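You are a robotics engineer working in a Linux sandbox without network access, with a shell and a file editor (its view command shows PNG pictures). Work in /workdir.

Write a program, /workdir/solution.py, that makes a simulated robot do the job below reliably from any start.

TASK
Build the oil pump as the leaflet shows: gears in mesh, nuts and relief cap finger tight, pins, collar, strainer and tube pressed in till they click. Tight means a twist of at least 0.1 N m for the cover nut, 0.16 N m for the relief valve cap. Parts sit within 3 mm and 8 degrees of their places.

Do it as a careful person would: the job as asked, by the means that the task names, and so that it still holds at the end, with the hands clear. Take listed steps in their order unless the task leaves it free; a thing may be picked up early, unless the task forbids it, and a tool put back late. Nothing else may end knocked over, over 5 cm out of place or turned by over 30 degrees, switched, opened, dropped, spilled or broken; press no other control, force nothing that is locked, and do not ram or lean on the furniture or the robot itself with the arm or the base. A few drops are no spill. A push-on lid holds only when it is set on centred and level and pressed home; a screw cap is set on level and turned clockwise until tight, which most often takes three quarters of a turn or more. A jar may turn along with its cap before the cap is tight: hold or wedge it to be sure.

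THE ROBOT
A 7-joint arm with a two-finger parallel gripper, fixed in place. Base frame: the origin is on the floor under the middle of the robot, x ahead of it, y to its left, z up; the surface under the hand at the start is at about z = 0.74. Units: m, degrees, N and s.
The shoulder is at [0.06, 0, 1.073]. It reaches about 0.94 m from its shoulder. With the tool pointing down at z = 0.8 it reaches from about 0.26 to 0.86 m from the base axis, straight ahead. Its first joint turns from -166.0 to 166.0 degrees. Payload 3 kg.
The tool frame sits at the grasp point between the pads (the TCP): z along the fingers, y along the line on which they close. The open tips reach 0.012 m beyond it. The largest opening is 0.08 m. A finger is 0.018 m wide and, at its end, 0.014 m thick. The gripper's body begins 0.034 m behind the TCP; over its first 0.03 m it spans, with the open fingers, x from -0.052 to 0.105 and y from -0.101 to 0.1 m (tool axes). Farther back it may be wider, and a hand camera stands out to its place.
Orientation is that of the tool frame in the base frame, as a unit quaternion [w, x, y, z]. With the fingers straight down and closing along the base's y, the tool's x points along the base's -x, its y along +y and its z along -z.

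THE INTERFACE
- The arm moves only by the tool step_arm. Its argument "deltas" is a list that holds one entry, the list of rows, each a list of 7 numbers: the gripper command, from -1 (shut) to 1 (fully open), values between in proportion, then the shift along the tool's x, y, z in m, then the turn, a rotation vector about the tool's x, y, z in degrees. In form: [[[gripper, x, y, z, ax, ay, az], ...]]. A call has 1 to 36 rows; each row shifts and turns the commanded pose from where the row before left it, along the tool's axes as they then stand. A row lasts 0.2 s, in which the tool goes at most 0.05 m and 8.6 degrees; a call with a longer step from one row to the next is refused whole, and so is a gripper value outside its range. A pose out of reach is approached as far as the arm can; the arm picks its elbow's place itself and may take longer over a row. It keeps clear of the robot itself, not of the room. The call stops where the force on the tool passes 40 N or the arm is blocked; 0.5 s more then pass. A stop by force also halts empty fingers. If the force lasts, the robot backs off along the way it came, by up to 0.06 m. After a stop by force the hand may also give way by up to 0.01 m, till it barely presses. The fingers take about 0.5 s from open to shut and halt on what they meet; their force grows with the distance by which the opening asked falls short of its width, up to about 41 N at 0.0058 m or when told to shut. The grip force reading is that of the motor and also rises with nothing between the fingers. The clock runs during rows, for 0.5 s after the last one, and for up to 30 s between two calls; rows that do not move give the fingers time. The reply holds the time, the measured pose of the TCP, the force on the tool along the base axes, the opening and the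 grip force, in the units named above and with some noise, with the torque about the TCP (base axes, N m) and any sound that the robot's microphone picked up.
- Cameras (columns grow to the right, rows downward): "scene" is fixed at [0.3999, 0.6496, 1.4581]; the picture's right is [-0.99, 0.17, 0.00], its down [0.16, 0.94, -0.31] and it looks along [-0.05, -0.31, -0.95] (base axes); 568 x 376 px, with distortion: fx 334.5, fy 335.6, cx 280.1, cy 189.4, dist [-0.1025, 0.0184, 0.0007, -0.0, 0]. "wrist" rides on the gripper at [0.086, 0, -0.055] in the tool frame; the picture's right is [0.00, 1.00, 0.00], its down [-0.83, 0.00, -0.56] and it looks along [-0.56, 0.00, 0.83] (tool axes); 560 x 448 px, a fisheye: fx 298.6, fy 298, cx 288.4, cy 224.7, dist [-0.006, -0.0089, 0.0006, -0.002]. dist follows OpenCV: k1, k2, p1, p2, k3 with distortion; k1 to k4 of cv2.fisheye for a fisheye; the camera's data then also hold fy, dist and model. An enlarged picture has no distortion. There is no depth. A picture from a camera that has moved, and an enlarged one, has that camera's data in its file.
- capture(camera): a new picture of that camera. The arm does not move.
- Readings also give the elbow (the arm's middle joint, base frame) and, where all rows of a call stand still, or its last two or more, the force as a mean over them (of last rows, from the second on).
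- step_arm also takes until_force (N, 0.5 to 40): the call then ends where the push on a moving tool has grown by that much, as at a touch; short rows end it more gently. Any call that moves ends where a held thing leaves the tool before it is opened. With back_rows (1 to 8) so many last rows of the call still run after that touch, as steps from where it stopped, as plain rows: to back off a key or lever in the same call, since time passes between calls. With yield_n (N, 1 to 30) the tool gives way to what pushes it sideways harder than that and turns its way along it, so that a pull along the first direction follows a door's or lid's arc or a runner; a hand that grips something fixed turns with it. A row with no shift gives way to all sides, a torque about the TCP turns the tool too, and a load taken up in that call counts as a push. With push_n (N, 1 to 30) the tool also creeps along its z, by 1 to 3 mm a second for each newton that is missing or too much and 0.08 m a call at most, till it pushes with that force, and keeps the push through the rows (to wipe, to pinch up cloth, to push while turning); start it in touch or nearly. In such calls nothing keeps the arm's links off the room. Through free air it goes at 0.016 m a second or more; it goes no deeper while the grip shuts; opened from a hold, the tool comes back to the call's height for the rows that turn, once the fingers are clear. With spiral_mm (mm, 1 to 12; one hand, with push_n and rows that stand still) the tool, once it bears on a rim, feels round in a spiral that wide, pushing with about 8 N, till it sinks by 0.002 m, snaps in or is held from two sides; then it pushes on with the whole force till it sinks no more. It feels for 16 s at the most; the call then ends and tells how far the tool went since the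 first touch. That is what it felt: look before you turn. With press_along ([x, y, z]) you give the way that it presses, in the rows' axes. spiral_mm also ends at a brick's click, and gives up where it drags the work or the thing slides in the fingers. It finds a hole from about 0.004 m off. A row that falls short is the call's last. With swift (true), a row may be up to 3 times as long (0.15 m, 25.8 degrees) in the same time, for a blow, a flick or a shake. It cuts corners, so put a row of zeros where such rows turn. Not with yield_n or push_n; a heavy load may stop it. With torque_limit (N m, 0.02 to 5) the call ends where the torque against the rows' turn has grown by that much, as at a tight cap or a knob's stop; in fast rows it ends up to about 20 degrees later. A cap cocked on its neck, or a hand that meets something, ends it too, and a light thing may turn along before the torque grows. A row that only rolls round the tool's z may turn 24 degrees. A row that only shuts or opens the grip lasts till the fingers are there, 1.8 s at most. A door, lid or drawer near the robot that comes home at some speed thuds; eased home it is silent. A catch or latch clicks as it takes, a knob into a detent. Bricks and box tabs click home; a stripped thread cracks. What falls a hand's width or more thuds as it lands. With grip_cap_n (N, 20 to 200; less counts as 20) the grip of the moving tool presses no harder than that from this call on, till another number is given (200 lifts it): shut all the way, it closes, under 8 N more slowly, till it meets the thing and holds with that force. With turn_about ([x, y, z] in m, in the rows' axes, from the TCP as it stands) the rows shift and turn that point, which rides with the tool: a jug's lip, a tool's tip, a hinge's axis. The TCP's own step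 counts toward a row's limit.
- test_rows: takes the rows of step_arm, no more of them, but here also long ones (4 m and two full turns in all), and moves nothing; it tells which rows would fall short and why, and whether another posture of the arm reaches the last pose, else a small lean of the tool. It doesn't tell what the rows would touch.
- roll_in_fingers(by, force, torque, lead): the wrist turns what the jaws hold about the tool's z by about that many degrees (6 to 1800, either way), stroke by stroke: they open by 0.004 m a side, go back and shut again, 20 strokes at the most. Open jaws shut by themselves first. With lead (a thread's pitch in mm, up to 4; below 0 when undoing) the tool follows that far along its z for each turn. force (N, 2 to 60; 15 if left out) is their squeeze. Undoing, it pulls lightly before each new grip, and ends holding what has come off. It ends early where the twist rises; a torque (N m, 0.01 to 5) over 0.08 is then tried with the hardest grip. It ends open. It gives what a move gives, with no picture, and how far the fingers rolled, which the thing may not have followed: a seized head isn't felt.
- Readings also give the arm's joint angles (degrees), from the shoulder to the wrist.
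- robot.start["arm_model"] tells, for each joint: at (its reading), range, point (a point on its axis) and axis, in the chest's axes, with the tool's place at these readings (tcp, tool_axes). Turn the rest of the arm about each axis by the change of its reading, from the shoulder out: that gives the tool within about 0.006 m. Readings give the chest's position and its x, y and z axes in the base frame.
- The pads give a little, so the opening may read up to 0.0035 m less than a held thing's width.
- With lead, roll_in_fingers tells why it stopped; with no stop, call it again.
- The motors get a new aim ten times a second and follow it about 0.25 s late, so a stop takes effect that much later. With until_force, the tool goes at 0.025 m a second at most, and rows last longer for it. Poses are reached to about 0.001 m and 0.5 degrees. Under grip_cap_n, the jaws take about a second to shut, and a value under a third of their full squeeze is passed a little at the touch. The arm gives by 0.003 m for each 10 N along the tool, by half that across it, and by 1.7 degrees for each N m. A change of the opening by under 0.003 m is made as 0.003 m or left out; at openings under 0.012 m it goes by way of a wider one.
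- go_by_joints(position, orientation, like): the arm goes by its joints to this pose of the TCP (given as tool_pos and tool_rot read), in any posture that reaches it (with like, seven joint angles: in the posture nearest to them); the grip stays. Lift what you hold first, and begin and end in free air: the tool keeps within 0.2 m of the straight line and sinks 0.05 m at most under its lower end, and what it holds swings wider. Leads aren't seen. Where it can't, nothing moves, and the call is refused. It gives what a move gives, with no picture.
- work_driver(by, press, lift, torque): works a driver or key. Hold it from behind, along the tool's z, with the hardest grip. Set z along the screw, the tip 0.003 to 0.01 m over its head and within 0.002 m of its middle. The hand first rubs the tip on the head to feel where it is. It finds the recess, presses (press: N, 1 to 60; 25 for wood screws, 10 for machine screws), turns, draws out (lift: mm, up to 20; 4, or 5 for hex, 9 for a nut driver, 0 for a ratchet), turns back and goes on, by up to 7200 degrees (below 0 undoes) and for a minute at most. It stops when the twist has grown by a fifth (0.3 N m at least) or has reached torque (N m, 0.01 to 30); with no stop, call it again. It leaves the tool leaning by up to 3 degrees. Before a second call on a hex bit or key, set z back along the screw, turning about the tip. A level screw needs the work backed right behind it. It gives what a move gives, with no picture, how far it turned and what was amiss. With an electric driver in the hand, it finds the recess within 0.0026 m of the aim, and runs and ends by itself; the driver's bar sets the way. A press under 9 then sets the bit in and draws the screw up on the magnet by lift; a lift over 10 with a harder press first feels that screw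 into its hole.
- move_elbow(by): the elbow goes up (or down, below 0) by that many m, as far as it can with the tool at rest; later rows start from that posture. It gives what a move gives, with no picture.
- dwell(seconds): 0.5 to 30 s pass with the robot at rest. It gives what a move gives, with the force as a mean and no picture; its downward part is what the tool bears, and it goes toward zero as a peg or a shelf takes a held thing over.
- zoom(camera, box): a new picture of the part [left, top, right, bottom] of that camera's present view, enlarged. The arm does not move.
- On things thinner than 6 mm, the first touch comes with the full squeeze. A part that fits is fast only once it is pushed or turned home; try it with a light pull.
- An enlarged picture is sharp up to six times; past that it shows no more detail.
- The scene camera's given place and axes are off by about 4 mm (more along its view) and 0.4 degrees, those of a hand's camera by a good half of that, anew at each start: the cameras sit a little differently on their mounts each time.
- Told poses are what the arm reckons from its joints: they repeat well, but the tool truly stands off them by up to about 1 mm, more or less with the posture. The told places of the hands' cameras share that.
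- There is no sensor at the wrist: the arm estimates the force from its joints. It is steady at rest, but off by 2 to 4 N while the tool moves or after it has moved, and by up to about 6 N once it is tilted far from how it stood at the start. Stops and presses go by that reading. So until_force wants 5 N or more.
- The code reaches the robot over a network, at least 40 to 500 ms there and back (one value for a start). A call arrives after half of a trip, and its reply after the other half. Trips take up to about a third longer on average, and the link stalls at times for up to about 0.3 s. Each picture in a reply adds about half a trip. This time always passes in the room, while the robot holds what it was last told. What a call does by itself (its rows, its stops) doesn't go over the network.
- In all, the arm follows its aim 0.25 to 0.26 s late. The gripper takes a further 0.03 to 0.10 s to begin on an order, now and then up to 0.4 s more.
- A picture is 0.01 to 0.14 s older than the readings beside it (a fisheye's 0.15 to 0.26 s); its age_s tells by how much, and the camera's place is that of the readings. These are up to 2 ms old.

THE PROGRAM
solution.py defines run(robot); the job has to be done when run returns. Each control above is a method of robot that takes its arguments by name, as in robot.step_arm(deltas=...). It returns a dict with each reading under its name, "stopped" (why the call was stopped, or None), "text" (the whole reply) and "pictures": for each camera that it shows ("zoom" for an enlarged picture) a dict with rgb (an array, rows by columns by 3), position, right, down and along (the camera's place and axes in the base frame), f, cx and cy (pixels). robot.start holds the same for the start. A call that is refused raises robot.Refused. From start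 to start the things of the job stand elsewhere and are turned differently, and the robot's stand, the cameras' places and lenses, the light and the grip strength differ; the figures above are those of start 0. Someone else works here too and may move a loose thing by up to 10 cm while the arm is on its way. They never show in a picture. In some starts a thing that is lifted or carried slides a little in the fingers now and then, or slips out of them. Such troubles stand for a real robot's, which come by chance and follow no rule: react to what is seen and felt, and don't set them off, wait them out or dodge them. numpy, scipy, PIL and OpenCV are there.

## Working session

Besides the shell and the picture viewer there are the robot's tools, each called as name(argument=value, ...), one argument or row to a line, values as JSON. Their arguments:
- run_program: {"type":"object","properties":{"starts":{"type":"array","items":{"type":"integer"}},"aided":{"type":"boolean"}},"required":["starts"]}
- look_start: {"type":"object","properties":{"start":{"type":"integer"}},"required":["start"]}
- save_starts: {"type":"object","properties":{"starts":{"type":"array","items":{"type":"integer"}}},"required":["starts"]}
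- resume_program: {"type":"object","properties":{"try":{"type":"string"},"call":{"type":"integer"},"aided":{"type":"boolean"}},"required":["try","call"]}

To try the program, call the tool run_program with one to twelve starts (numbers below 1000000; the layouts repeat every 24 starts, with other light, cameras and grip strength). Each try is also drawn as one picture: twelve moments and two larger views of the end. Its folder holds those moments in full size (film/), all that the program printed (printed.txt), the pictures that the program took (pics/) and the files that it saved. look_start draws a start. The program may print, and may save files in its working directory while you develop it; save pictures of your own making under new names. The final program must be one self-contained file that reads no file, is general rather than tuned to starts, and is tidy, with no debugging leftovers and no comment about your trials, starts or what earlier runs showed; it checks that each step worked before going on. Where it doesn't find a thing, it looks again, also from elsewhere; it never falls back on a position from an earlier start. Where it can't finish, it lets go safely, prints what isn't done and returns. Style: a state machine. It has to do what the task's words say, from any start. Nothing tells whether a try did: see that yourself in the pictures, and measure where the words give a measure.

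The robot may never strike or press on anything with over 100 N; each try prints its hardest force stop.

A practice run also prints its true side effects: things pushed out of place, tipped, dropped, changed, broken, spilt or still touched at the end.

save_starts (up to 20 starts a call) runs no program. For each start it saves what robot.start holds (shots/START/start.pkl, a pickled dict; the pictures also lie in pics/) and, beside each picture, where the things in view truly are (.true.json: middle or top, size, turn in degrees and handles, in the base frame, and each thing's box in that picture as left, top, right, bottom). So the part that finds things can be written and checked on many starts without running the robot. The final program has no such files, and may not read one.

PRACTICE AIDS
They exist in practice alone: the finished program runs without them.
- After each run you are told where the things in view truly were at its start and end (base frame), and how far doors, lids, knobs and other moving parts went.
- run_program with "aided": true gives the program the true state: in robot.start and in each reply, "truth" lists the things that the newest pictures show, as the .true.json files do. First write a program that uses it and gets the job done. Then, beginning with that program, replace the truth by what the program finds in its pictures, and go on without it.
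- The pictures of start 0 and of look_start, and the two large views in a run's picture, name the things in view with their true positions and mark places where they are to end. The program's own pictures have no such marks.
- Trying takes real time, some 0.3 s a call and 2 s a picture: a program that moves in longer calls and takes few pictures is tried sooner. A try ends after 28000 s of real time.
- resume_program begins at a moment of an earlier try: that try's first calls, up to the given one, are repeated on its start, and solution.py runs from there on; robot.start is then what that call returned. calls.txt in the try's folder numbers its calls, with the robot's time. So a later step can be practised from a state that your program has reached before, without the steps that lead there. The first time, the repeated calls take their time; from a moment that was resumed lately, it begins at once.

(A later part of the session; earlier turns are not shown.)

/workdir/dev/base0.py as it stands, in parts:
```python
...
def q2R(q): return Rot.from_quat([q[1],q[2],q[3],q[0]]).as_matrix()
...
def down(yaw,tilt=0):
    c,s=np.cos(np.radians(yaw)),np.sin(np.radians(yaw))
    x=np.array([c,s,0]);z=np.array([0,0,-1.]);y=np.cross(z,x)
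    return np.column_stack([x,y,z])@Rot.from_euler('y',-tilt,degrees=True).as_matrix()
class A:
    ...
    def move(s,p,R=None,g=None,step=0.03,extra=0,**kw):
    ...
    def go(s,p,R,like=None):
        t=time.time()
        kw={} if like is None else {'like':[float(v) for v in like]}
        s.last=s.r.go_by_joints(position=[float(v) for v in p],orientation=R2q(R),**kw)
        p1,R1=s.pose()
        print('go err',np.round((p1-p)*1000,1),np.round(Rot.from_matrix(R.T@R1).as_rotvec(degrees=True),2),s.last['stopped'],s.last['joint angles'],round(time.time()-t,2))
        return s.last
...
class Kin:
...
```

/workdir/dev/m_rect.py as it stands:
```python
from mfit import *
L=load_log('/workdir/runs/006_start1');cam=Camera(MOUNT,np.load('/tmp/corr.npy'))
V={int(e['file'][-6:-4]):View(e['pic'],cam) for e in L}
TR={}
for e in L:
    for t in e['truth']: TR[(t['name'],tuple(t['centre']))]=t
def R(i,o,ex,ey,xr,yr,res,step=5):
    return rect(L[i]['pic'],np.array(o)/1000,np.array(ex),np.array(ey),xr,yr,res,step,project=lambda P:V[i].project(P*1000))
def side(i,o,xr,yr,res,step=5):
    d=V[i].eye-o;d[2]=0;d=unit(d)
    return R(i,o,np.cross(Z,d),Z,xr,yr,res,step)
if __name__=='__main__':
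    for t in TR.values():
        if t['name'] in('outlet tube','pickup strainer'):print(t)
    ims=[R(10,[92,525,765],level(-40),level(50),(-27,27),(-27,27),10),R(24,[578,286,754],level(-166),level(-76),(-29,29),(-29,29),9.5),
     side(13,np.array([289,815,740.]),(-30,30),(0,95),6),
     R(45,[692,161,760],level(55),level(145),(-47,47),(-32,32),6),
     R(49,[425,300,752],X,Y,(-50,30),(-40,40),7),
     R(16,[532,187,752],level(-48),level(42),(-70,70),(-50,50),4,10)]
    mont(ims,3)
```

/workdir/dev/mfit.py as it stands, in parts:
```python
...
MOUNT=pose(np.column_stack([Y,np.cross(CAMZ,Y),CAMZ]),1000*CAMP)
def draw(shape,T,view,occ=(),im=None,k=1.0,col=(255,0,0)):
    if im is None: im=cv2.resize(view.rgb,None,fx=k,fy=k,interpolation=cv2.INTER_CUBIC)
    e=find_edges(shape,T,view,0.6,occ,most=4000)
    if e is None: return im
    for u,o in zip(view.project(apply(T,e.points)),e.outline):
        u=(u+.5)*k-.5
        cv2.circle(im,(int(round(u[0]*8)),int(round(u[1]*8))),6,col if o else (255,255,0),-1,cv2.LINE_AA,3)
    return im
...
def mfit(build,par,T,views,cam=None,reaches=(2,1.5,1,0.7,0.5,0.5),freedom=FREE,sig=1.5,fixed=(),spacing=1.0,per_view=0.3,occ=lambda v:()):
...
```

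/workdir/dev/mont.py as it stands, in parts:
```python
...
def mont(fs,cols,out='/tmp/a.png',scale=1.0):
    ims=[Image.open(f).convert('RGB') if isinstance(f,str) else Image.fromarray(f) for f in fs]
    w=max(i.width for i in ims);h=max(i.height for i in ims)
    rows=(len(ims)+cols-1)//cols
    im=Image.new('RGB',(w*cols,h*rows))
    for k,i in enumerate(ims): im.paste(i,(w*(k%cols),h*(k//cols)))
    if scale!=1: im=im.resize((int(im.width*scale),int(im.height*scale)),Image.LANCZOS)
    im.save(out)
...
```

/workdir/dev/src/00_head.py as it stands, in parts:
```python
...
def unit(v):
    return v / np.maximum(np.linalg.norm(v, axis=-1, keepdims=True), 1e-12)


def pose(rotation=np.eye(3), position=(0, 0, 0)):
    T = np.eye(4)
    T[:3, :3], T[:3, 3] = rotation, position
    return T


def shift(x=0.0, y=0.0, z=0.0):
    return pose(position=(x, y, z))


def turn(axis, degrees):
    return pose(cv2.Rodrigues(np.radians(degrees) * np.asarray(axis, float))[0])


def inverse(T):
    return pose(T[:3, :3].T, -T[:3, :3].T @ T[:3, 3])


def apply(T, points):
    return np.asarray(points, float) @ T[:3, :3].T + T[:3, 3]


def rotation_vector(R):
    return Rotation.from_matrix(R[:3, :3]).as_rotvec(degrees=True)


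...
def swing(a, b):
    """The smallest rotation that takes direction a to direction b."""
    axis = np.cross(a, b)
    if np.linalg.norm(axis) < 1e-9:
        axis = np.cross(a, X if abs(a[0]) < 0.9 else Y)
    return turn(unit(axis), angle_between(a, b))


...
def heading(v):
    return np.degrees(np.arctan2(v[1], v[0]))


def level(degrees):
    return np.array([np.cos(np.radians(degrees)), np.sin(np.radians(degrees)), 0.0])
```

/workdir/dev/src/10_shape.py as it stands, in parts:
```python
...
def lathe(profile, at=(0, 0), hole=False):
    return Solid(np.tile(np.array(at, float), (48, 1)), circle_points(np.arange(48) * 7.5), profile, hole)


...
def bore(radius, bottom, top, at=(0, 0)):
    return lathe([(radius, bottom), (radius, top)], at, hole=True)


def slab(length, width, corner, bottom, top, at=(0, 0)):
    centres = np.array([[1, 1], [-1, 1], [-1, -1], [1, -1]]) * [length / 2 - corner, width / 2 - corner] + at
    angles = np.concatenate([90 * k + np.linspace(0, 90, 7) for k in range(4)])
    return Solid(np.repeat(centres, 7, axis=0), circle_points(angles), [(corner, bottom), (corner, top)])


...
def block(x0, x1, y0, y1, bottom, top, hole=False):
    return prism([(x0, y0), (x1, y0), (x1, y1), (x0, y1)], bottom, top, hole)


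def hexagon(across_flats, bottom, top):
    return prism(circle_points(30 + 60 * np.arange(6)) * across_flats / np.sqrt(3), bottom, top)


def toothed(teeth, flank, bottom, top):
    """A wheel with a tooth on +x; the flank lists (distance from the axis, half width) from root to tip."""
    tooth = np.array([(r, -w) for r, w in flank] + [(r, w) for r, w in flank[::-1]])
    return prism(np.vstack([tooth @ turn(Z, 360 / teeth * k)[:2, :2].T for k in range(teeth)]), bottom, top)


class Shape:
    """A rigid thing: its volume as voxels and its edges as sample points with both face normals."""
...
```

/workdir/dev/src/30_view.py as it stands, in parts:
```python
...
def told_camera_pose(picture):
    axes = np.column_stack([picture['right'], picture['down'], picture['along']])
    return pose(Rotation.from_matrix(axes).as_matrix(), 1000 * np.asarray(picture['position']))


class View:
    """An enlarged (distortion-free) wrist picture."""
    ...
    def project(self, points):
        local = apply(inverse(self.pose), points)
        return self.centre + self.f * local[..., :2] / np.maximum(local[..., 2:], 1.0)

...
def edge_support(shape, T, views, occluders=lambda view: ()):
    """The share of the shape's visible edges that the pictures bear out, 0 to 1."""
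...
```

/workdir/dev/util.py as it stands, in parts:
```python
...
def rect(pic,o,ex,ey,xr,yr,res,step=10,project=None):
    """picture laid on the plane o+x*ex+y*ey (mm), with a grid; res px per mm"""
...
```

View /tmp/a.png

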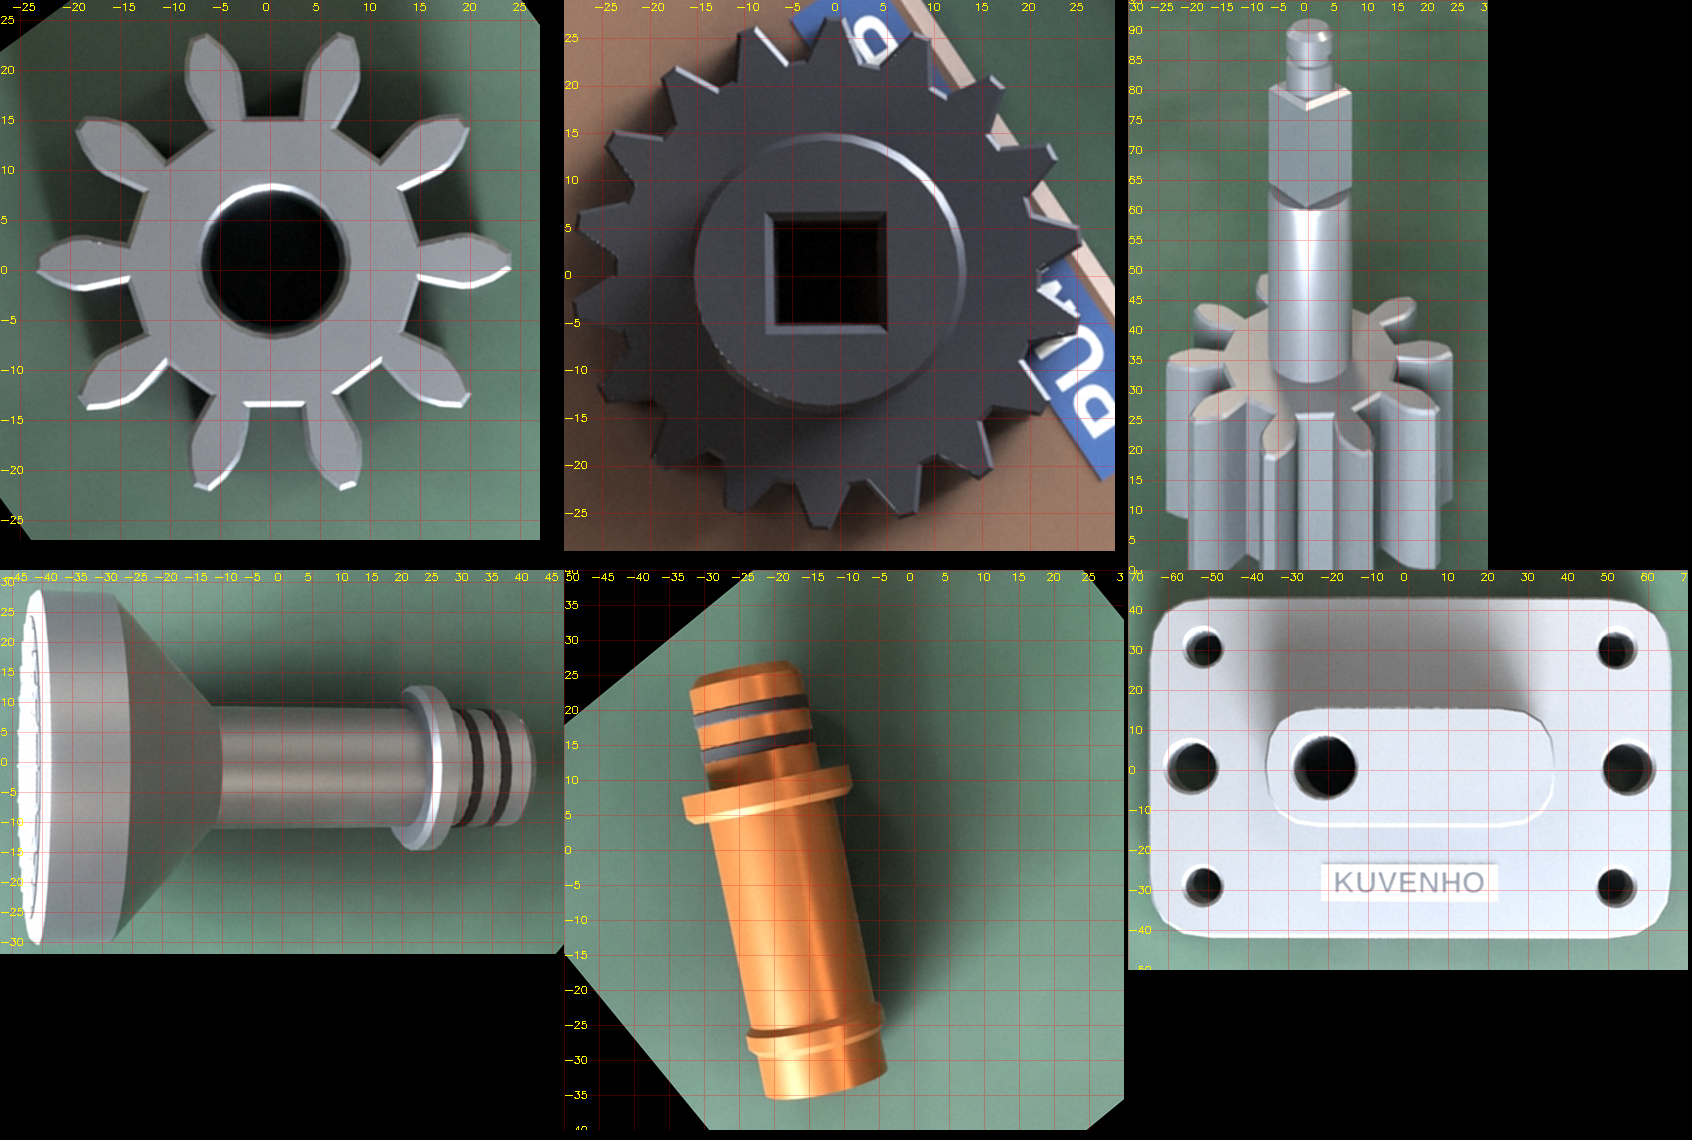

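```bash
cd /workdir/dev; cat > m_parts.py <<'EOF'
from m_rect import *
import inspect
def idler(r0=14.3,w0=2.2,w1=2.8,w2=2.1,r3=23.7,w3=0.6,b=7.1,h=25): return [toothed(10,[(r0,w0),(18.5,w1),(21.5,w2),(r3,w3)],0,h),bore(b,0,h)]
def drive(z0=12,z1=37,z2=64.5,z3=80,z4=90,s=5,pr=4,r=7): return [rod(r,0,z0),toothed(10,[(14.3,2.2),(18.5,2.8),(21.5,2.1),(23.7,.6)],z0,z1),rod(r,z1,z2),block(-s,s,-s,s,z2,z3),lathe([(pr,z3),(pr,z4-1),(pr-1,z4)])]
def sprocket(r0=21.6,w0=3,r1=26.5,w1=1,h=6,hr=13.5,s=5.5,H=17): return [toothed(18,[(r0,w0),(r1,w1)],0,h),rod(hr,h,H),block(-s,s,-s,s,0,H,True)]
def strainer(sr=10,z1=14,z2=17.5,fr=13.5,tr=10,z3=53,R=28,z4=70,z5=82): return [lathe([(sr-1,0),(sr,1),(sr,z1)]),rod(fr,z1,z2),lathe([(tr,z2),(tr,z3),(R,z4),(R,z5)])]
def tube(sr=8,z1=16,z2=20,fr=12,tr=9,z3=51,z4=53.5,br=10,z5=60,ir=6.5): return [lathe([(sr-1,0),(sr,1),(sr,z1)]),rod(fr,z1,z2),rod(tr,z2,z5),rod(br,z3,z4),bore(ir,z5-3,z5)]
def cover(l=132,w=86,c=14,h=12,bl=68,bw=28,bc=12,H=26,dr=6.2,sr=4.5,gr=7.2): return [slab(l,w,c,0,h),slab(bl,bw,bc,h,H),bore(gr,0,H,(-20,0))]+[bore(dr,0,h,(55*a,0)) for a in(1,-1)]+[bore(sr,0,h,(52*a,30*b)) for a in(1,-1) for b in (1,-1)]
def pin(r=6,l=22,c=1.2): return [rod(r,0,l,chamfer=c)]
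def spindle(r=7,l=50,c=1.2): return [rod(r,0,l,chamfer=c)]
def plunger(r=8,l=22,c=1): return [rod(r,0,l,chamfer=c)]
def spring(r=7,l=30,b=4.5): return [rod(r,0,l),bore(b,0,l)]
def nut(fr=9,fh=2,af=13,h=12,b=4): return [rod(fr,0,fh),hexagon(af,fh,h),bore(b,0,h)]
def cap(af=30,h=21,r0=13,r1=10,H=24): return [hexagon(af,0,h),lathe([(r0,h),(r1,H)])]
def collar(r=11,h=12,b=4.1,c=.6): return [rod(r,0,h,chamfer=c),bore(b,0,h)]
def lying(c,ax,L): return shift(*c)@swing(Z,unit(np.array(ax,float)))@shift(z=-L/2)
AX=(30,30,30,60,60,.01)
J=dict(idler=[shift(92,525,741)@turn(Z,-40)],drive=[shift(289,815,741)@turn(Z,-156+a) for a in (0,18,9,27)],sprocket=[shift(578,286,749)@turn(Z,-76)],
strainer=[lying((692,161,761),-level(55)*.97+Z*.24,83)],tube=[lying((408,295.5,751),[.2,-1,-.06],60)],cover=[shift(532,187,741)@turn(Z,-48)],
pin=[lying((115,815,747),level(a),22) for a in range(0,180,15)],spindle=[lying((204,592,756),level(a),50) for a in range(0,180,10)],plunger=[shift(243,368,741)],spring=[shift(38,739,741)],nut=[shift(307,425,741)@turn(Z,a) for a in (68,98)],
cap=[shift(30,644,758)@turn(level(b),19)@turn(Z,a)@shift(z=-12) for a in (-28,2) for b in range(0,360,30)],collar=[shift(530,423,749)])
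ims=[]
for n in (sys.argv[1:] or J):
    b=globals()[n];par={k:float(v.default) for k,v in inspect.signature(b).parameters.items()}
    views=[V[int(e['file'][-6:-4])] for e in L if e['name']==n];sh=Shape(b(**par),1.0)
    c=[fit(sh,T,views,(3,2,2,1.2,.7)) for T in J[n]];s=[edge_support(sh,T,views) for T in c];T=c[int(np.argmax(s))]
    print(n,np.round(max(s),2))
    par,T,sh=mfit(b,par,T,views,reaches=(1.5,1.2,1,.7,.5,.5),spacing=.7,fixed=('h',) if n in('idler',) else ())
    print('   ',T[:3,3].round(1),T[:3,2].round(3),np.round(heading(T[:3,0]),1),round(edge_support(sh,T,views),2))
    ims.append(draw(sh,T,views[-1 if n!='tube' else 0])[40:520,60:500])
mont(ims,5,scale=.8)
EOF
python3 m_parts.py
```

```text
idler 0.8
rms [0.05 0.05 0.06]
{'r0': 14.66, 'w0': 1.94, 'w1': 2.85, 'w2': 2.3, 'r3': 23.85, 'w3': 0.88, 'b': 7.16, 'h': 25.0}
    [ 92.6 525.6 740.4] [ 0.002 -0.003  1.   ] -39.6 0.84
drive 0.69
rms [0.08 0.09 0.09]
{'z0': 12.05, 'z1': 36.43, 'z2': 64.66, 'z3': 80.61, 'z4': 89.72, 's': 4.96, 'pr': 3.99, 'r': 6.98}
    [289.4 815.  739.1] [0.    0.001 1.   ] -156.2 0.74
sprocket 0.68
rms [0.09 0.07 0.08 0.08]
{'r0': 21.91, 'w0': 2.71, 'r1': 26.96, 'w1': 1.02, 'h': 5.78, 'hr': 13.22, 's': 5.63, 'H': 16.75}
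    [579.3 286.4 748.7] [0.005 0.004 1.   ] -77.6 0.76
strainer 0.66
rms [0.07 0.06 0.07 0.05]
{'sr': 10.04, 'z1': 15.17, 'z2': 18.46, 'fr': 14.01, 'tr': 10.02, 'z3': 53.58, 'R': 28.04, 'z4': 70.58, 'z5': 81.58}
    [715.9 193.4 750.2] [-0.559 -0.791  0.249] -25.6 0.85
tube 0.75
rms [0.05 0.07]
{'sr': 8.11, 'z1': 15.99, 'z2': 20.22, 'fr': 12.18, 'tr': 9.17, 'z3': 51.13, 'z4': 53.26, 'br': 10.15, 'z5': 60.34, 'ir': 6.5}
    [400.4 325.5 751.8] [ 0.197 -0.979 -0.05 ] 12.3 0.74
cover 0.48
rms [0.08 0.06]
{'l': 131.02, 'w': 85.39, 'c': 14.03, 'h': 10.47, 'bl': 68.14, 'bw': 28.17, 'bc': 13.13, 'H': 25.75, 'dr': 6.3, 'sr': 4.53, 'gr': 7.16}
    [532.8 187.3 740.6] [0.007 0.011 1.   ] -48.1 0.78
pin 0.88
rms [0.06 0.05 0.07]
{'r': 5.88, 'l': 21.93, 'c': 1.3}
    [117.2 804.5 746.9] [-0.236  0.972 -0.002] 13.6 0.91
spindle 0.9
rms [0.04 0.04 0.05 0.04]
{'r': 7.04, 'l': 50.09, 'c': 1.33}
    [179.9 589.2 755.7] [0.992 0.125 0.001] -82.7 0.93
plunger 0.82
rms [0.03 0.04]
{'r': 8.01, 'l': 22.11, 'c': 0.83}
    [243.6 367.8 740.8] [0.003 0.    1.   ] -0.1 0.83
spring 0.65
rms [0.07 0.09 0.09 0.08]
{'r': 6.87, 'l': 28.8, 'b': 4.73}
    [ 38.  739.4 741.3] [ 0.    -0.004  1.   ] -2.6 0.81
nut 0.84
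rms [0.05 0.05]
{'fr': 9.11, 'fh': 0.91, 'af': 13.02, 'h': 11.12, 'b': 4.25}
    [308.2 425.2 741.8] [ 0.002 -0.006  1.   ] 68.6 0.92
cap 0.85
rms [0.04 0.04 0.05 0.04]
{'af': 30.07, 'h': 21.22, 'r0': 13.61, 'r1': 9.97, 'H': 24.22}
    [ 33.8 645.8 746.2] [-0.285 -0.145  0.947] -27.3 0.93
collar 0.84
rms [0.05 0.05 0.05 0.05]
{'r': 11.05, 'h': 12.14, 'b': 4.32, 'c': 0.75}
    [530.2 423.2 748.5] [-0.002 -0.001  1.   ] 1.0 0.89
```

View /tmp/a.png

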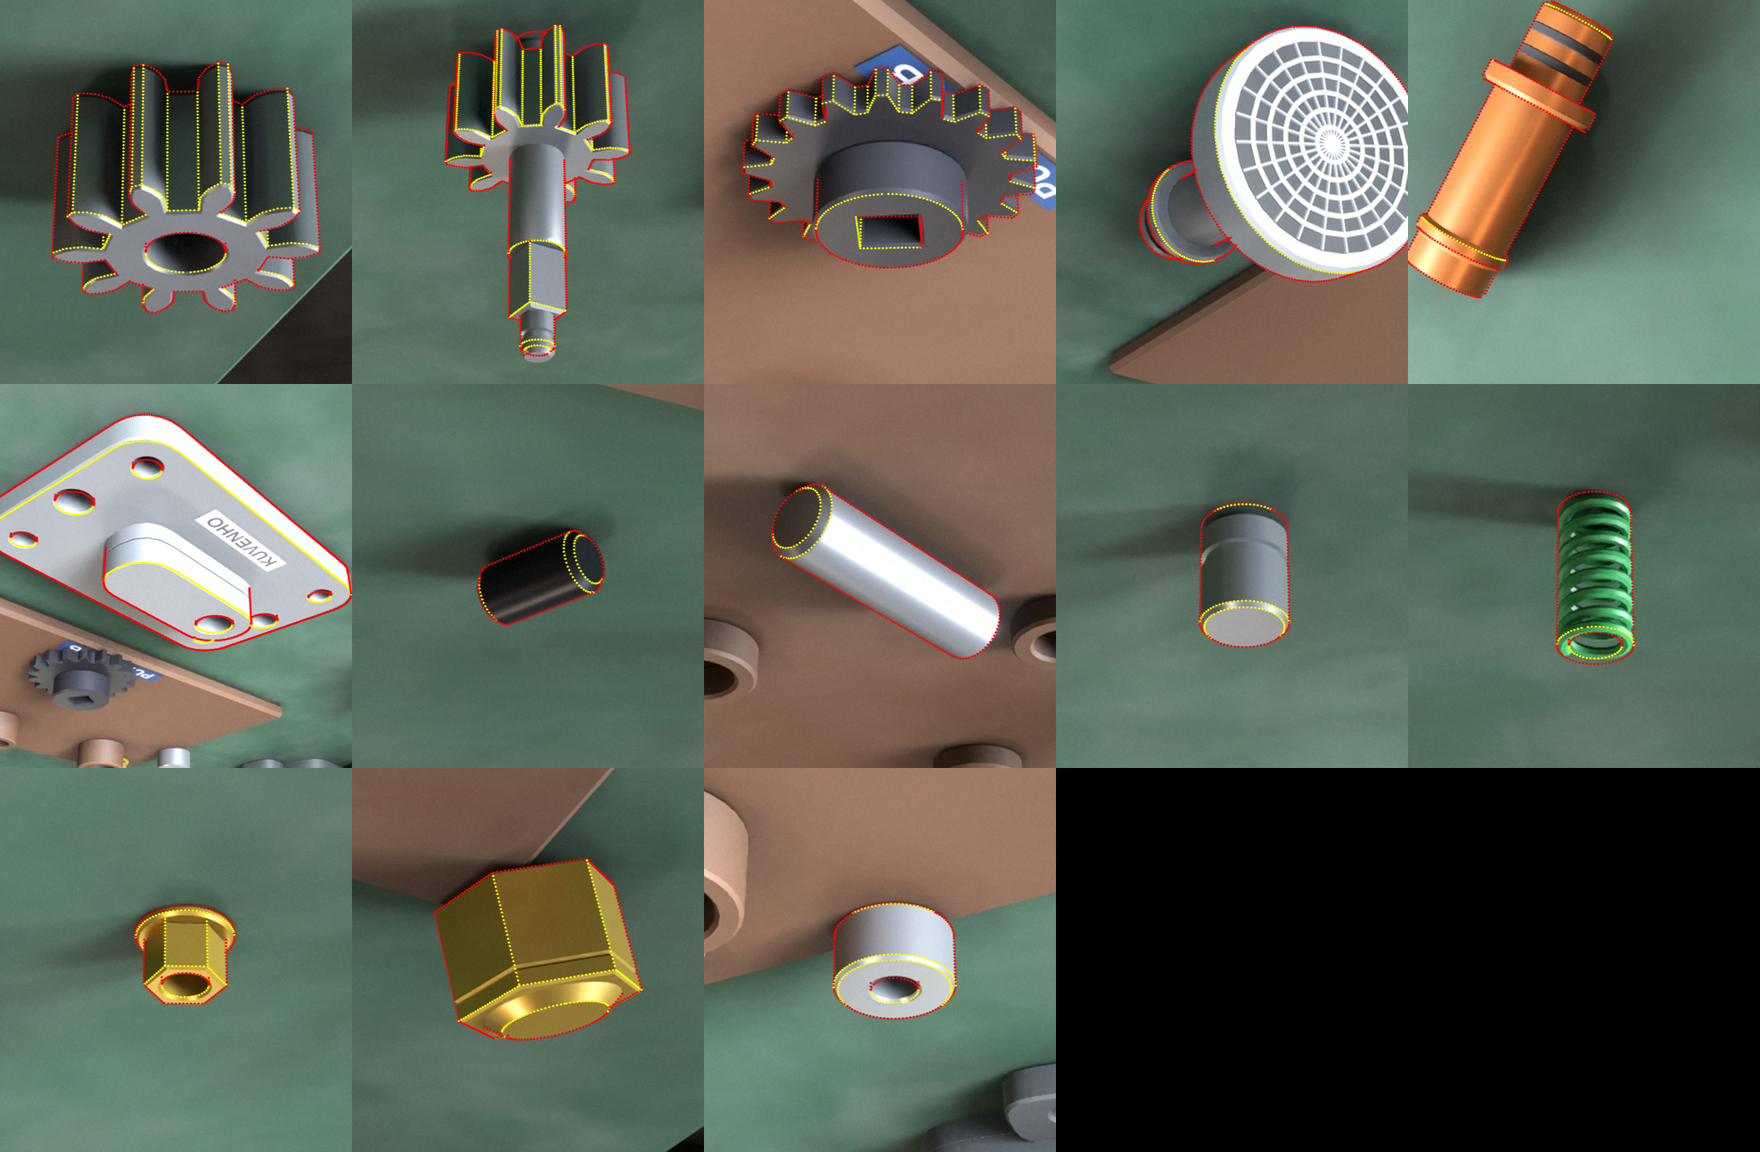

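```bash
cd /workdir/dev; cat > m_b.py <<'EOF'
from m_parts_defs import *
EOF
sed -n '1,/^AX=/p' m_parts.py > m_parts_defs.py
cat > m_b.py <<'EOF'
from m_parts_defs import *
def rot(s,a):
    s.outline=s.outline@turn(Z,a)[:2,:2].T;return s
def sprocket2(ph=-1.5,r0=21.9,w0=2.7,r1=26.9,w1=1,h=6,hr=13.2,s=5.5,H=17): return [rot(toothed(18,[(r0,w0),(r1,w1)],0,h),ph),rod(hr,h,H),block(-s,s,-s,s,0,H,True)]
def drive2(ph=0,z0=10,z1=35,z2=63,z3=79,z4=90,s=5,pr=4,r=7): return [rod(r,0,z0),rot(toothed(10,[(14.66,1.94),(18.5,2.85),(21.5,2.3),(23.85,.88)],z0,z1),ph),rod(r,z1,z2),block(-s,s,-s,s,z2,z3),lathe([(pr,z3),(pr,z4-1),(pr-1,z4)])]
def cover2(l=132,w=86,c=14,h=10,bl=68,bw=28,bc=13,H=26,dr=6.3,sr=4.5,gr=7.2): return cover(l,w,c,h,bl,bw,bc,H,dr,sr,gr)
for n,b,T in (('sprocket',sprocket2,shift(579.3,286.4,748.7)@turn(Z,-76)),('drive',drive2,shift(289.4,815,740.7)@turn(Z,-156)),('cover',cover2,shift(532.8,187.3,740.7)@turn(Z,-48))):
    par={k:float(v.default) for k,v in inspect.signature(b).parameters.items()}
    views=[V[int(e['file'][-6:-4])] for e in L if e['name']==n]
    par,T,sh=mfit(b,par,T,views,reaches=(1.2,1,.7,.5,.5),spacing=.7,freedom=(30,30,.01,.01,.01,30));print(T[:3,3].round(1),heading(T[:3,0]))
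ims=[R(51,[185,665,749],level(-45),level(45),(-130,130),(-130,130),3,10),R(53,[600,335,749],level(-45),level(45),(-130,130),(-130,130),3,10)]
mont(ims,2)
EOF
python3 m_b.py
```

```text
rms [0.08 0.08 0.08 0.08]
{'ph': -1.26, 'r0': 21.91, 'w0': 2.62, 'r1': 26.97, 'w1': 1.01, 'h': 5.81, 'hr': 13.19, 's': 5.6, 'H': 16.78}
[579.3 286.4 748.7] -76.3539979035364
rms [0.06 0.07 0.07]
{'ph': -0.06, 'z0': 10.47, 'z1': 34.62, 'z2': 62.98, 'z3': 78.97, 'z4': 89.77, 's': 4.96, 'pr': 4.0, 'r': 6.98}
[289.5 815.2 740.7] -155.97787517899
rms [0.07 0.06]
{'l': 131.83, 'w': 85.96, 'c': 14.24, 'h': 8.97, 'bl': 68.55, 'bw': 27.86, 'bc': 12.91, 'H': 25.13, 'dr': 6.14, 'sr': 4.36, 'gr': 7.09}
[532.8 187.3 740.7] -48.07876976488984
```

View /tmp/a.png

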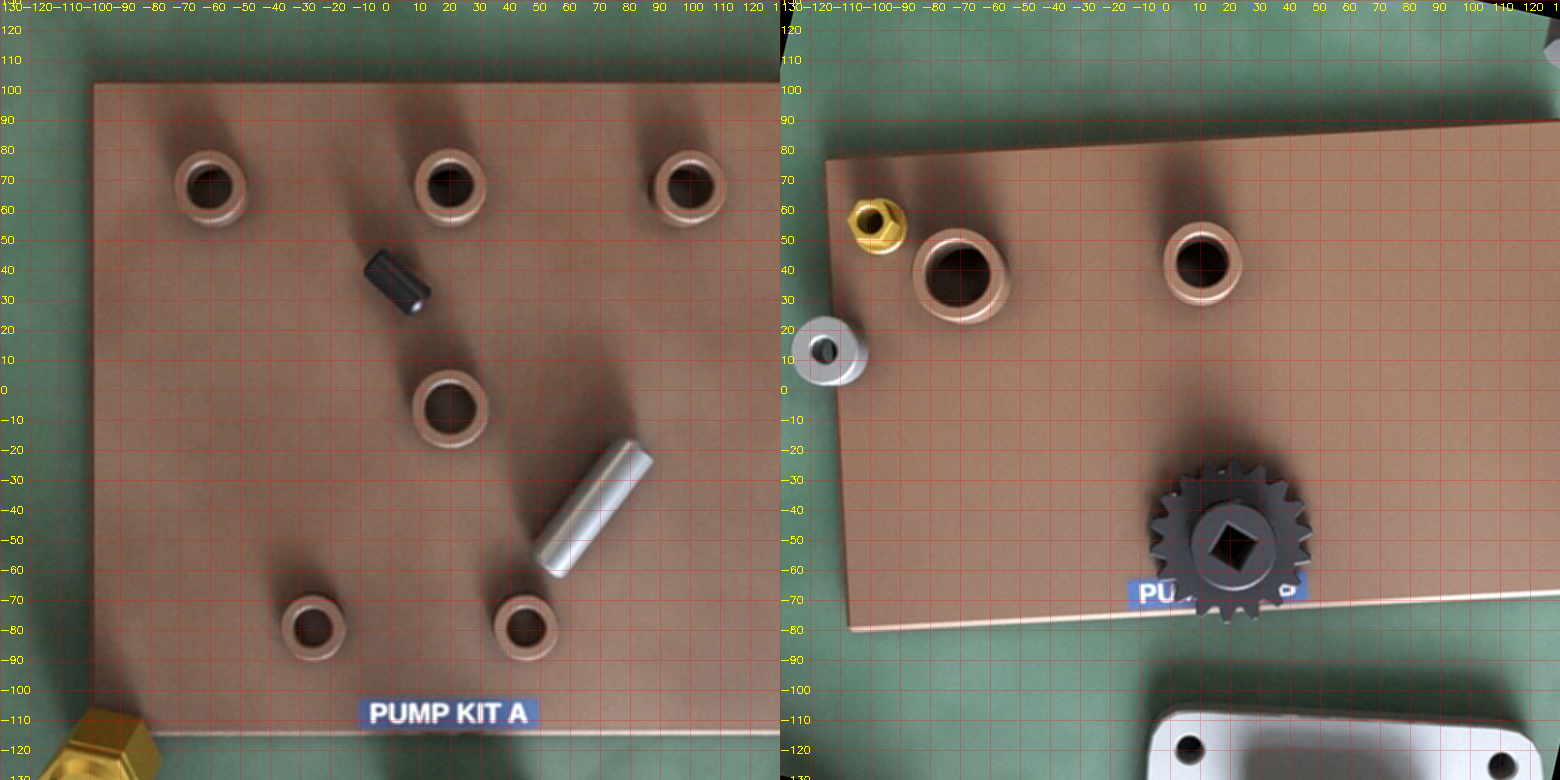

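```bash
cd /workdir/dev; cat > m_b.py <<'EOF'
from m_parts_defs import *
def sock(x,y,R,r,h): return [rod(R,8,h,(x,y)),bore(r,8,h,(x,y))]
def boardA(l=238,w=218,y1=72,x1=78,x2=35,ha=18,hb=18,hc=18,hd=16,he=16,Ra=11.5,ra=7.5,Rb=11.5,rb=7.5,Rc=11.5,rc=7.5,Rd=12.5,rd=8.5,Re=10.5,re=6.5):
    return [block(-l/2,l/2,-w/2,w/2,0,8)]+sock(-x1,y1,Ra,ra,ha)+sock(0,y1,Rb,rb,hb)+sock(x1,y1,Rc,rc,hc)+sock(0,0,Rd,rd,hd)+sock(x2,-y1,Re,re,he)+sock(-x2,-y1,Re,re,he)
def boardB(l=238,w=158,xa=-76,ya=36,xb=2,yb=36,ha=22,hb=22,Ra=14.5,ra=10.5,Rb=12.5,rb=8.5):
    return [block(-l/2,l/2,-w/2,w/2,0,8)]+sock(xa,ya,Ra,ra,ha)+sock(xb,yb,Rb,rb,hb)
ims=[]
for n,b,T,vs in (('A',boardA,shift(185,665,740.7)@turn(Z,-45)@shift(20,-6.5),[51,52,28,29,30,31]),('B',boardB,shift(600,335,740.7)@turn(Z,-45)@shift(8.5,5)@turn(Z,3),[53,54,17,42,43,44,25])):
    par={k:float(v.default) for k,v in inspect.signature(b).parameters.items()}
    par,T,sh=mfit(b,par,T,[V[i] for i in vs],reaches=(4,4,3,3,2,2,1.2,1,.7),spacing=1.2,sig=5,freedom=(30,30,.01,.01,.01,30));print(T[:3,3].round(1),heading(T[:3,0]))
    ims.append(draw(sh,T,V[vs[1]]))
for f in ('017','020'):
    d=json.load(open(f'/workdir/runs/005_start1/pics/{f}_zoom.json'));d={k:(np.array(v) if isinstance(v,list) else v) for k,v in d.items()};d['rgb']=cv2.imread(f'/workdir/runs/005_start1/pics/{f}_zoom.png')[:,:,::-1].copy()
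    v=View(d,cam);T=v.tool
    if f=='020': ims.append(rect(d,apply(T,[9,0,0])/1000,T[:3,1],T[:3,2],(-30,30),(-35,20),10,5,project=lambda P:v.project(P*1000)))
mont(ims,3)
print((inverse(MOUNT)@MOUNT).round(3)); 
for e in L[:40:8]:
    T=pose(q2R(e['tool_rot']),1000*np.array(e['tool_pos']));M=inverse(T)@told_camera_pose(e['pic']);print(M[:3,3].round(2),rotation_vector(inverse(MOUNT)@M).round(2))
EOF
python3 m_b.py
```

```text
rms [0.09 0.08 0.26 0.12 0.09 0.11]
{'l': 238.61, 'w': 218.11, 'y1': 71.74, 'x1': 77.73, 'x2': 34.63, 'ha': 17.72, 'hb': 20.04, 'hc': 18.25, 'hd': 15.9, 'he': 16.67, 'Ra': 11.84, 'ra': 6.75, 'Rb': 11.88, 'rb': 6.68, 'Rc': 11.73, 'rc': 6.81, 'Rd': 12.82, 'rd': 8.09, 'Re': 10.76, 're': 5.75}
[194.6 646.9 740.7] -44.93372640029882
rms [0.06 0.06 0.13 0.2  0.12 0.07 0.06]
{'l': 239.39, 'w': 157.39, 'xa': -74.79, 'ya': 36.57, 'xb': 3.62, 'yb': 36.16, 'ha': 23.13, 'hb': 23.34, 'Ra': 14.86, 'ra': 10.13, 'Rb': 12.65, 'rb': 7.99}
[609.6 332.6 740.7] -41.95706542391474
[[1. 0. 0. 0.]
 [0. 1. 0. 0.]
 [0. 0. 1. 0.]
 [0. 0. 0. 1.]]
[ 85.41  -0.6  -54.85] [0.02 0.02 0.04]
[ 85.51  -0.54 -55.02] [-0.01  0.08  0.1 ]
[ 85.52   0.88 -55.44] [ 0.02 -0.05 -0.04]
[ 85.58   0.51 -55.49] [-0.01  0.01  0.02]
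[ 85.3   -0.84 -55.04] [-0.02 -0.07  0.02]
```

View /tmp/a.png

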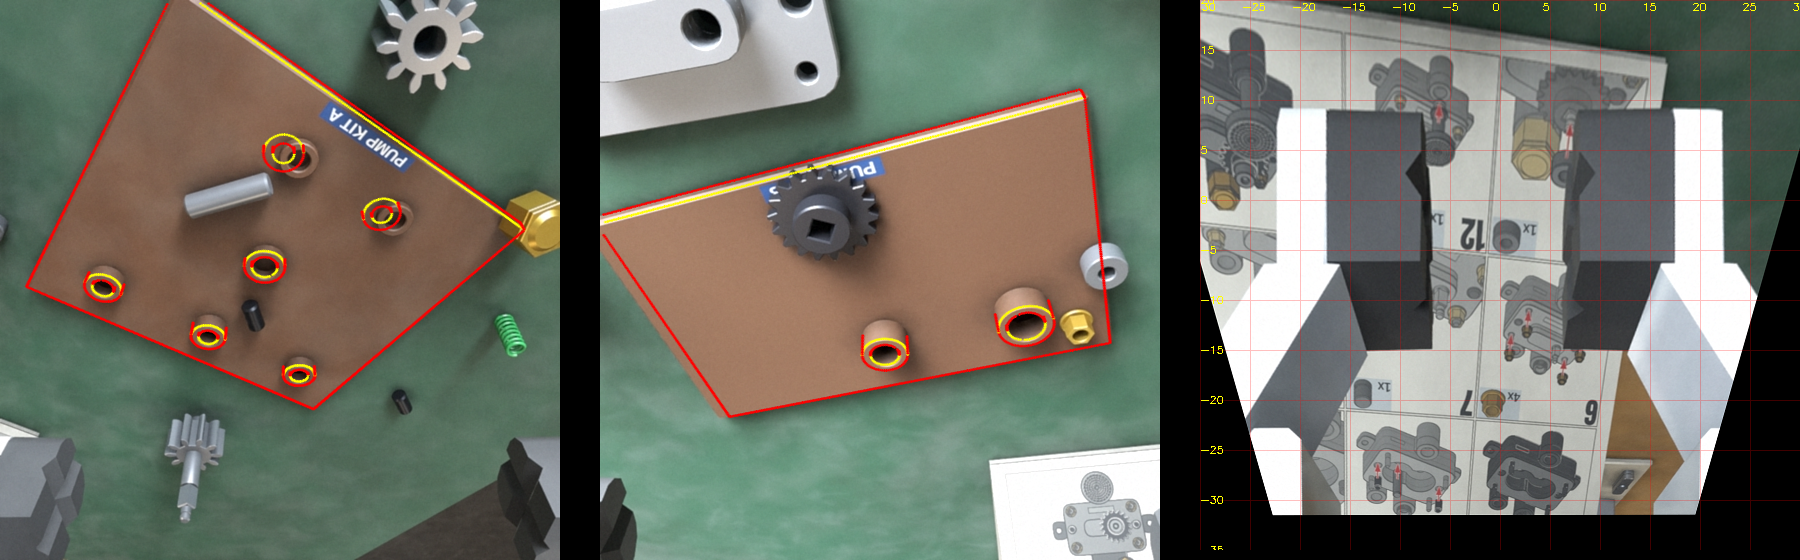

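```bash
cd /workdir/dev; sed -i 's/x2=35,ha/x2=25,x3=45,ha/; s/sock(-x2,-y1/sock(-x3,-y1/; s/def boardB(l=238,w=158,xa=-76,ya=36,xb=2/def boardB(l=248,w=158,xa=-80,ya=36,xb=-1/; s/shift(8.5,5)/shift(13,5)/' m_b.py; python3 m_b.py | head -6
python3 - <<'EOF'
import sys;sys.path.insert(0,'/workdir/dev')
from mfit import *
import pickle
for s in range(0,12,2):
    d=pickle.load(open(f'/workdir/shots/{s}/start.pkl','rb'));m=d['arm_model']
    T=pose(Rotation.from_matrix(np.array(m['tool_axes']).T).as_matrix(),1000*np.array(d['tool_pos']));M=inverse(T)@told_camera_pose(d['pictures']['wrist']);print(M[:3,3].round(2),rotation_vector(inverse(MOUNT)@M).round(2),d['pictures']['wrist']['cx'],d['pictures']['wrist']['dist'])
EOF
cd /workdir; cat dev/base0.py > solution.py; cat >> solution.py <<'EOF'
def run(robot):
    a=A(robot);k=Kin(robot.start)
    out=open('out.txt','w')
    def rep(tag,r,ref):
        print(tag,r['time_s'],np.round((np.array(r['tool_pos'])-ref)*1000,1),r['tool_rot'],r['ft_force'],r['stopped'],file=out,flush=True)
    P=np.array([0.33,0.5,0.95]);R=down(-130)
    a.go(P,R);rep('go',a.last,P)
    for i in range(3): rep('dwell',robot.dwell(seconds=0.5),P)
    def st(rows,**kw): a.last=robot.step_arm(deltas=[rows],**kw);return a.last
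    Z=[1,0,0,0,0,0,0]
    rep('down60',st([[1,0,0,0.03,0,0,0]]*2),P)
    for i in range(3): rep('dwell',robot.dwell(seconds=0.5),P)
    rep('up60',st([[1,0,0,-0.03,0,0,0]]*2),P)
    rep('zero',st([Z]),P);rep('zero',st([Z]*5),P)
    for i in range(4):
        rep('down60',st([[1,0,0,0.03,0,0,0]]*2),P);rep('up60',st([[1,0,0,-0.03,0,0,0]]*2),P)
    rep('dwell',robot.dwell(seconds=1),P)
    for i in range(4): rep('z+0.3',st([[1,0,0,0.0003,0,0,0]]),P)
    rep('dwell',robot.dwell(seconds=1),P)
    for i in range(4): rep('z-0.3',st([[1,0,0,-0.0003,0,0,0]]),P)
    rep('down60 +5 still',st([[1,0,0,0.03,0,0,0]]*2+[Z]*5),P)
    rep('dwell',robot.dwell(seconds=1),P)
    rep('up60 eased',st([[1,0,0,-d,0,0,0] for d in (0.025,0.02,0.009,0.004,0.0015,0.0005)]),P)
    rep('dwell',robot.dwell(seconds=1),P)
    P2=np.array([0.27,0.44,0.77]);a.go(P2+[0,0,.1],R);a.move(P2,R,g=-1,extra=3);rep('low',a.last,P2)
    r=st([[-1,0,0,0.005,0,0,0]]*6,until_force=6);rep('touch',r,P2);print(r['text'],file=out)
    rep('dwell',robot.dwell(seconds=1),P2)
    rep('zero',st([[-1,0,0,0,0,0,0]]*2),P2)
    r=st([[-1,0,0,0,0,0,0]]*5,push_n=15);rep('push',r,P2);print(r['text'],file=out)
    rep('dwell',robot.dwell(seconds=1),P2)
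    rep('zero',st([[-1,0,0,0,0,0,0]]*2),P2)
    rep('up10',st([[-1,0,0,-0.01,0,0,0]]*1),P2)
    rep('dwell',robot.dwell(seconds=1),P2)
    r=robot.test_rows(deltas=[[[1,0,0,-0.1,0,0,0],[1,0,0,0,0,-80,0],[1,0.5,0,0,0,0,0]]]);print(r,file=out)
    out.close()
EOF
```

```text
rms [0.1  0.1  0.13 0.11 0.12 0.11]
{'l': 238.49, 'w': 218.11, 'y1': 71.83, 'x1': 77.75, 'x2': 24.97, 'x3': 44.89, 'ha': 17.6, 'hb': 19.97, 'hc': 18.09, 'hd': 16.17, 'he': 14.24, 'Ra': 11.89, 'ra': 6.76, 'Rb': 11.86, 'rb': 6.72, 'Rc': 11.75, 'rc': 6.83, 'Rd': 12.8, 'rd': 8.1, 'Re': 10.8, 're': 6.15}
[194.7 646.8 740.7] -44.942315518527494
rms [0.07 0.09 0.13 0.11 0.13 0.09 0.07]
{'l': 247.09, 'w': 157.36, 'xa': -78.41, 'ya': 36.44, 'xb': -0.15, 'yb': 36.05, 'ha': 23.27, 'hb': 23.4, 'Ra': 14.74, 'ra': 10.11, 'Rb': 12.68, 'rb': 7.99}
[612.4 330.1 740.7] -41.956741141084244
[ 85.83   0.47 -54.95] [-0.03  0.01  0.01] 288.4 [-0.006  -0.0089  0.0006 -0.002 ]
[ 85.36   1.02 -54.77] [-0.03  0.05 -0.  ] 288.4 [-0.006  -0.0089  0.0006 -0.002 ]
[ 8.610e+01 -8.000e-02 -5.466e+01] [-0.02 -0.01 -0.03] 288.4 [-0.006  -0.0089  0.0006 -0.002 ]
[ 84.91   0.65 -54.99] [-0.01 -0.01  0.05] 288.4 [-0.006  -0.0089  0.0006 -0.002 ]
[ 85.69  -0.83 -55.01] [-0.04  0.06  0.09] 288.4 [-0.006  -0.0089  0.0006 -0.002 ]
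[ 85.    -0.45 -54.9 ] [-0.06  0.01 -0.08] 288.4 [-0.006  -0.0089  0.0006 -0.002 ]
```

run_program(
  starts=[1],
)

```text
start 1: the program ran to its end; ended at 63 s after 44 calls; force stops 1, the hardest at 40 N; side effects: none; picture: runs/007_start1/film.png
truly, at the start (base frame, m): oil pump body middle [0.412, 0.535, 0.774], turned 131.0 degrees; idler gear middle [0.092, 0.525, 0.752], turned -40.0 degrees; drive gear middle [0.289, 0.815, 0.785], turned -156.0 degrees; pump cover middle [0.532, 0.187, 0.753], turned -48.0 degrees; relief plunger middle [0.243, 0.368, 0.751], turned 15.0 degrees; relief spring middle [0.038, 0.739, 0.755], turned 97.0 degrees; drive sprocket middle [0.578, 0.286, 0.756], turned -166.0 degrees; idler spindle middle [0.204, 0.592, 0.755], turned 102.0 degrees; dowel pin middle [0.211, 0.688, 0.754], turned -177.0 degrees; dowel pin middle [0.115, 0.815, 0.746], turned 14.0 degrees; cover nut middle [0.307, 0.425, 0.746], turned 68.0 degrees; cover nut middle [0.425, 0.216, 0.746], turned 156.0 degrees; cover nut middle [0.57, 0.442, 0.754], turned 163.0 degrees; relief valve cap middle [0.03, 0.644, 0.757], turned -28.0 degrees; retaining collar middle [0.53, 0.423, 0.754], turned -161.0 degrees; pickup strainer middle [0.692, 0.161, 0.76], turned 55.0 degrees
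truly, at the end (base frame, m): oil pump body middle [0.412, 0.535, 0.774], turned 131.0 degrees; idler gear middle [0.092, 0.525, 0.752], turned -40.0 degrees; drive gear middle [0.289, 0.815, 0.785], turned -156.0 degrees; pump cover middle [0.532, 0.187, 0.753], turned -48.0 degrees; relief plunger middle [0.243, 0.368, 0.751], turned 15.0 degrees; relief spring middle [0.038, 0.739, 0.755], turned 97.0 degrees; drive sprocket middle [0.578, 0.286, 0.756], turned -166.0 degrees; idler spindle middle [0.204, 0.592, 0.755], turned 102.0 degrees; dowel pin middle [0.211, 0.688, 0.754], turned -177.0 degrees; dowel pin middle [0.115, 0.815, 0.746], turned 14.0 degrees; cover nut middle [0.307, 0.425, 0.746], turned 68.0 degrees; cover nut middle [0.425, 0.216, 0.746], turned 156.0 degrees; relief valve cap middle [0.03, 0.644, 0.757], turned -28.0 degrees; retaining collar middle [0.53, 0.423, 0.754], turned -161.0 degrees; pickup strainer middle [0.692, 0.161, 0.76], turned 55.0 degrees; outlet tube middle [0.406, 0.296, 0.751], turned -79.0 degrees
go err [0.5 0.1 0. ] [-0.05  0.1  -0.16] None [43.7, 12.8, 18.3, 121.8, -5.4, 46.2, 15.2] 1.77
go err [0.4 0.  0. ] [-0.1  -0.05  0.05] None [60.5, 10.2, 3.8, 140.1, -1.2, 29.6, 15.2] 1.66
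move 4 err [-0.3 -0.6  0.3] [ 0.    0.   -0.05] None [] 1.51
```

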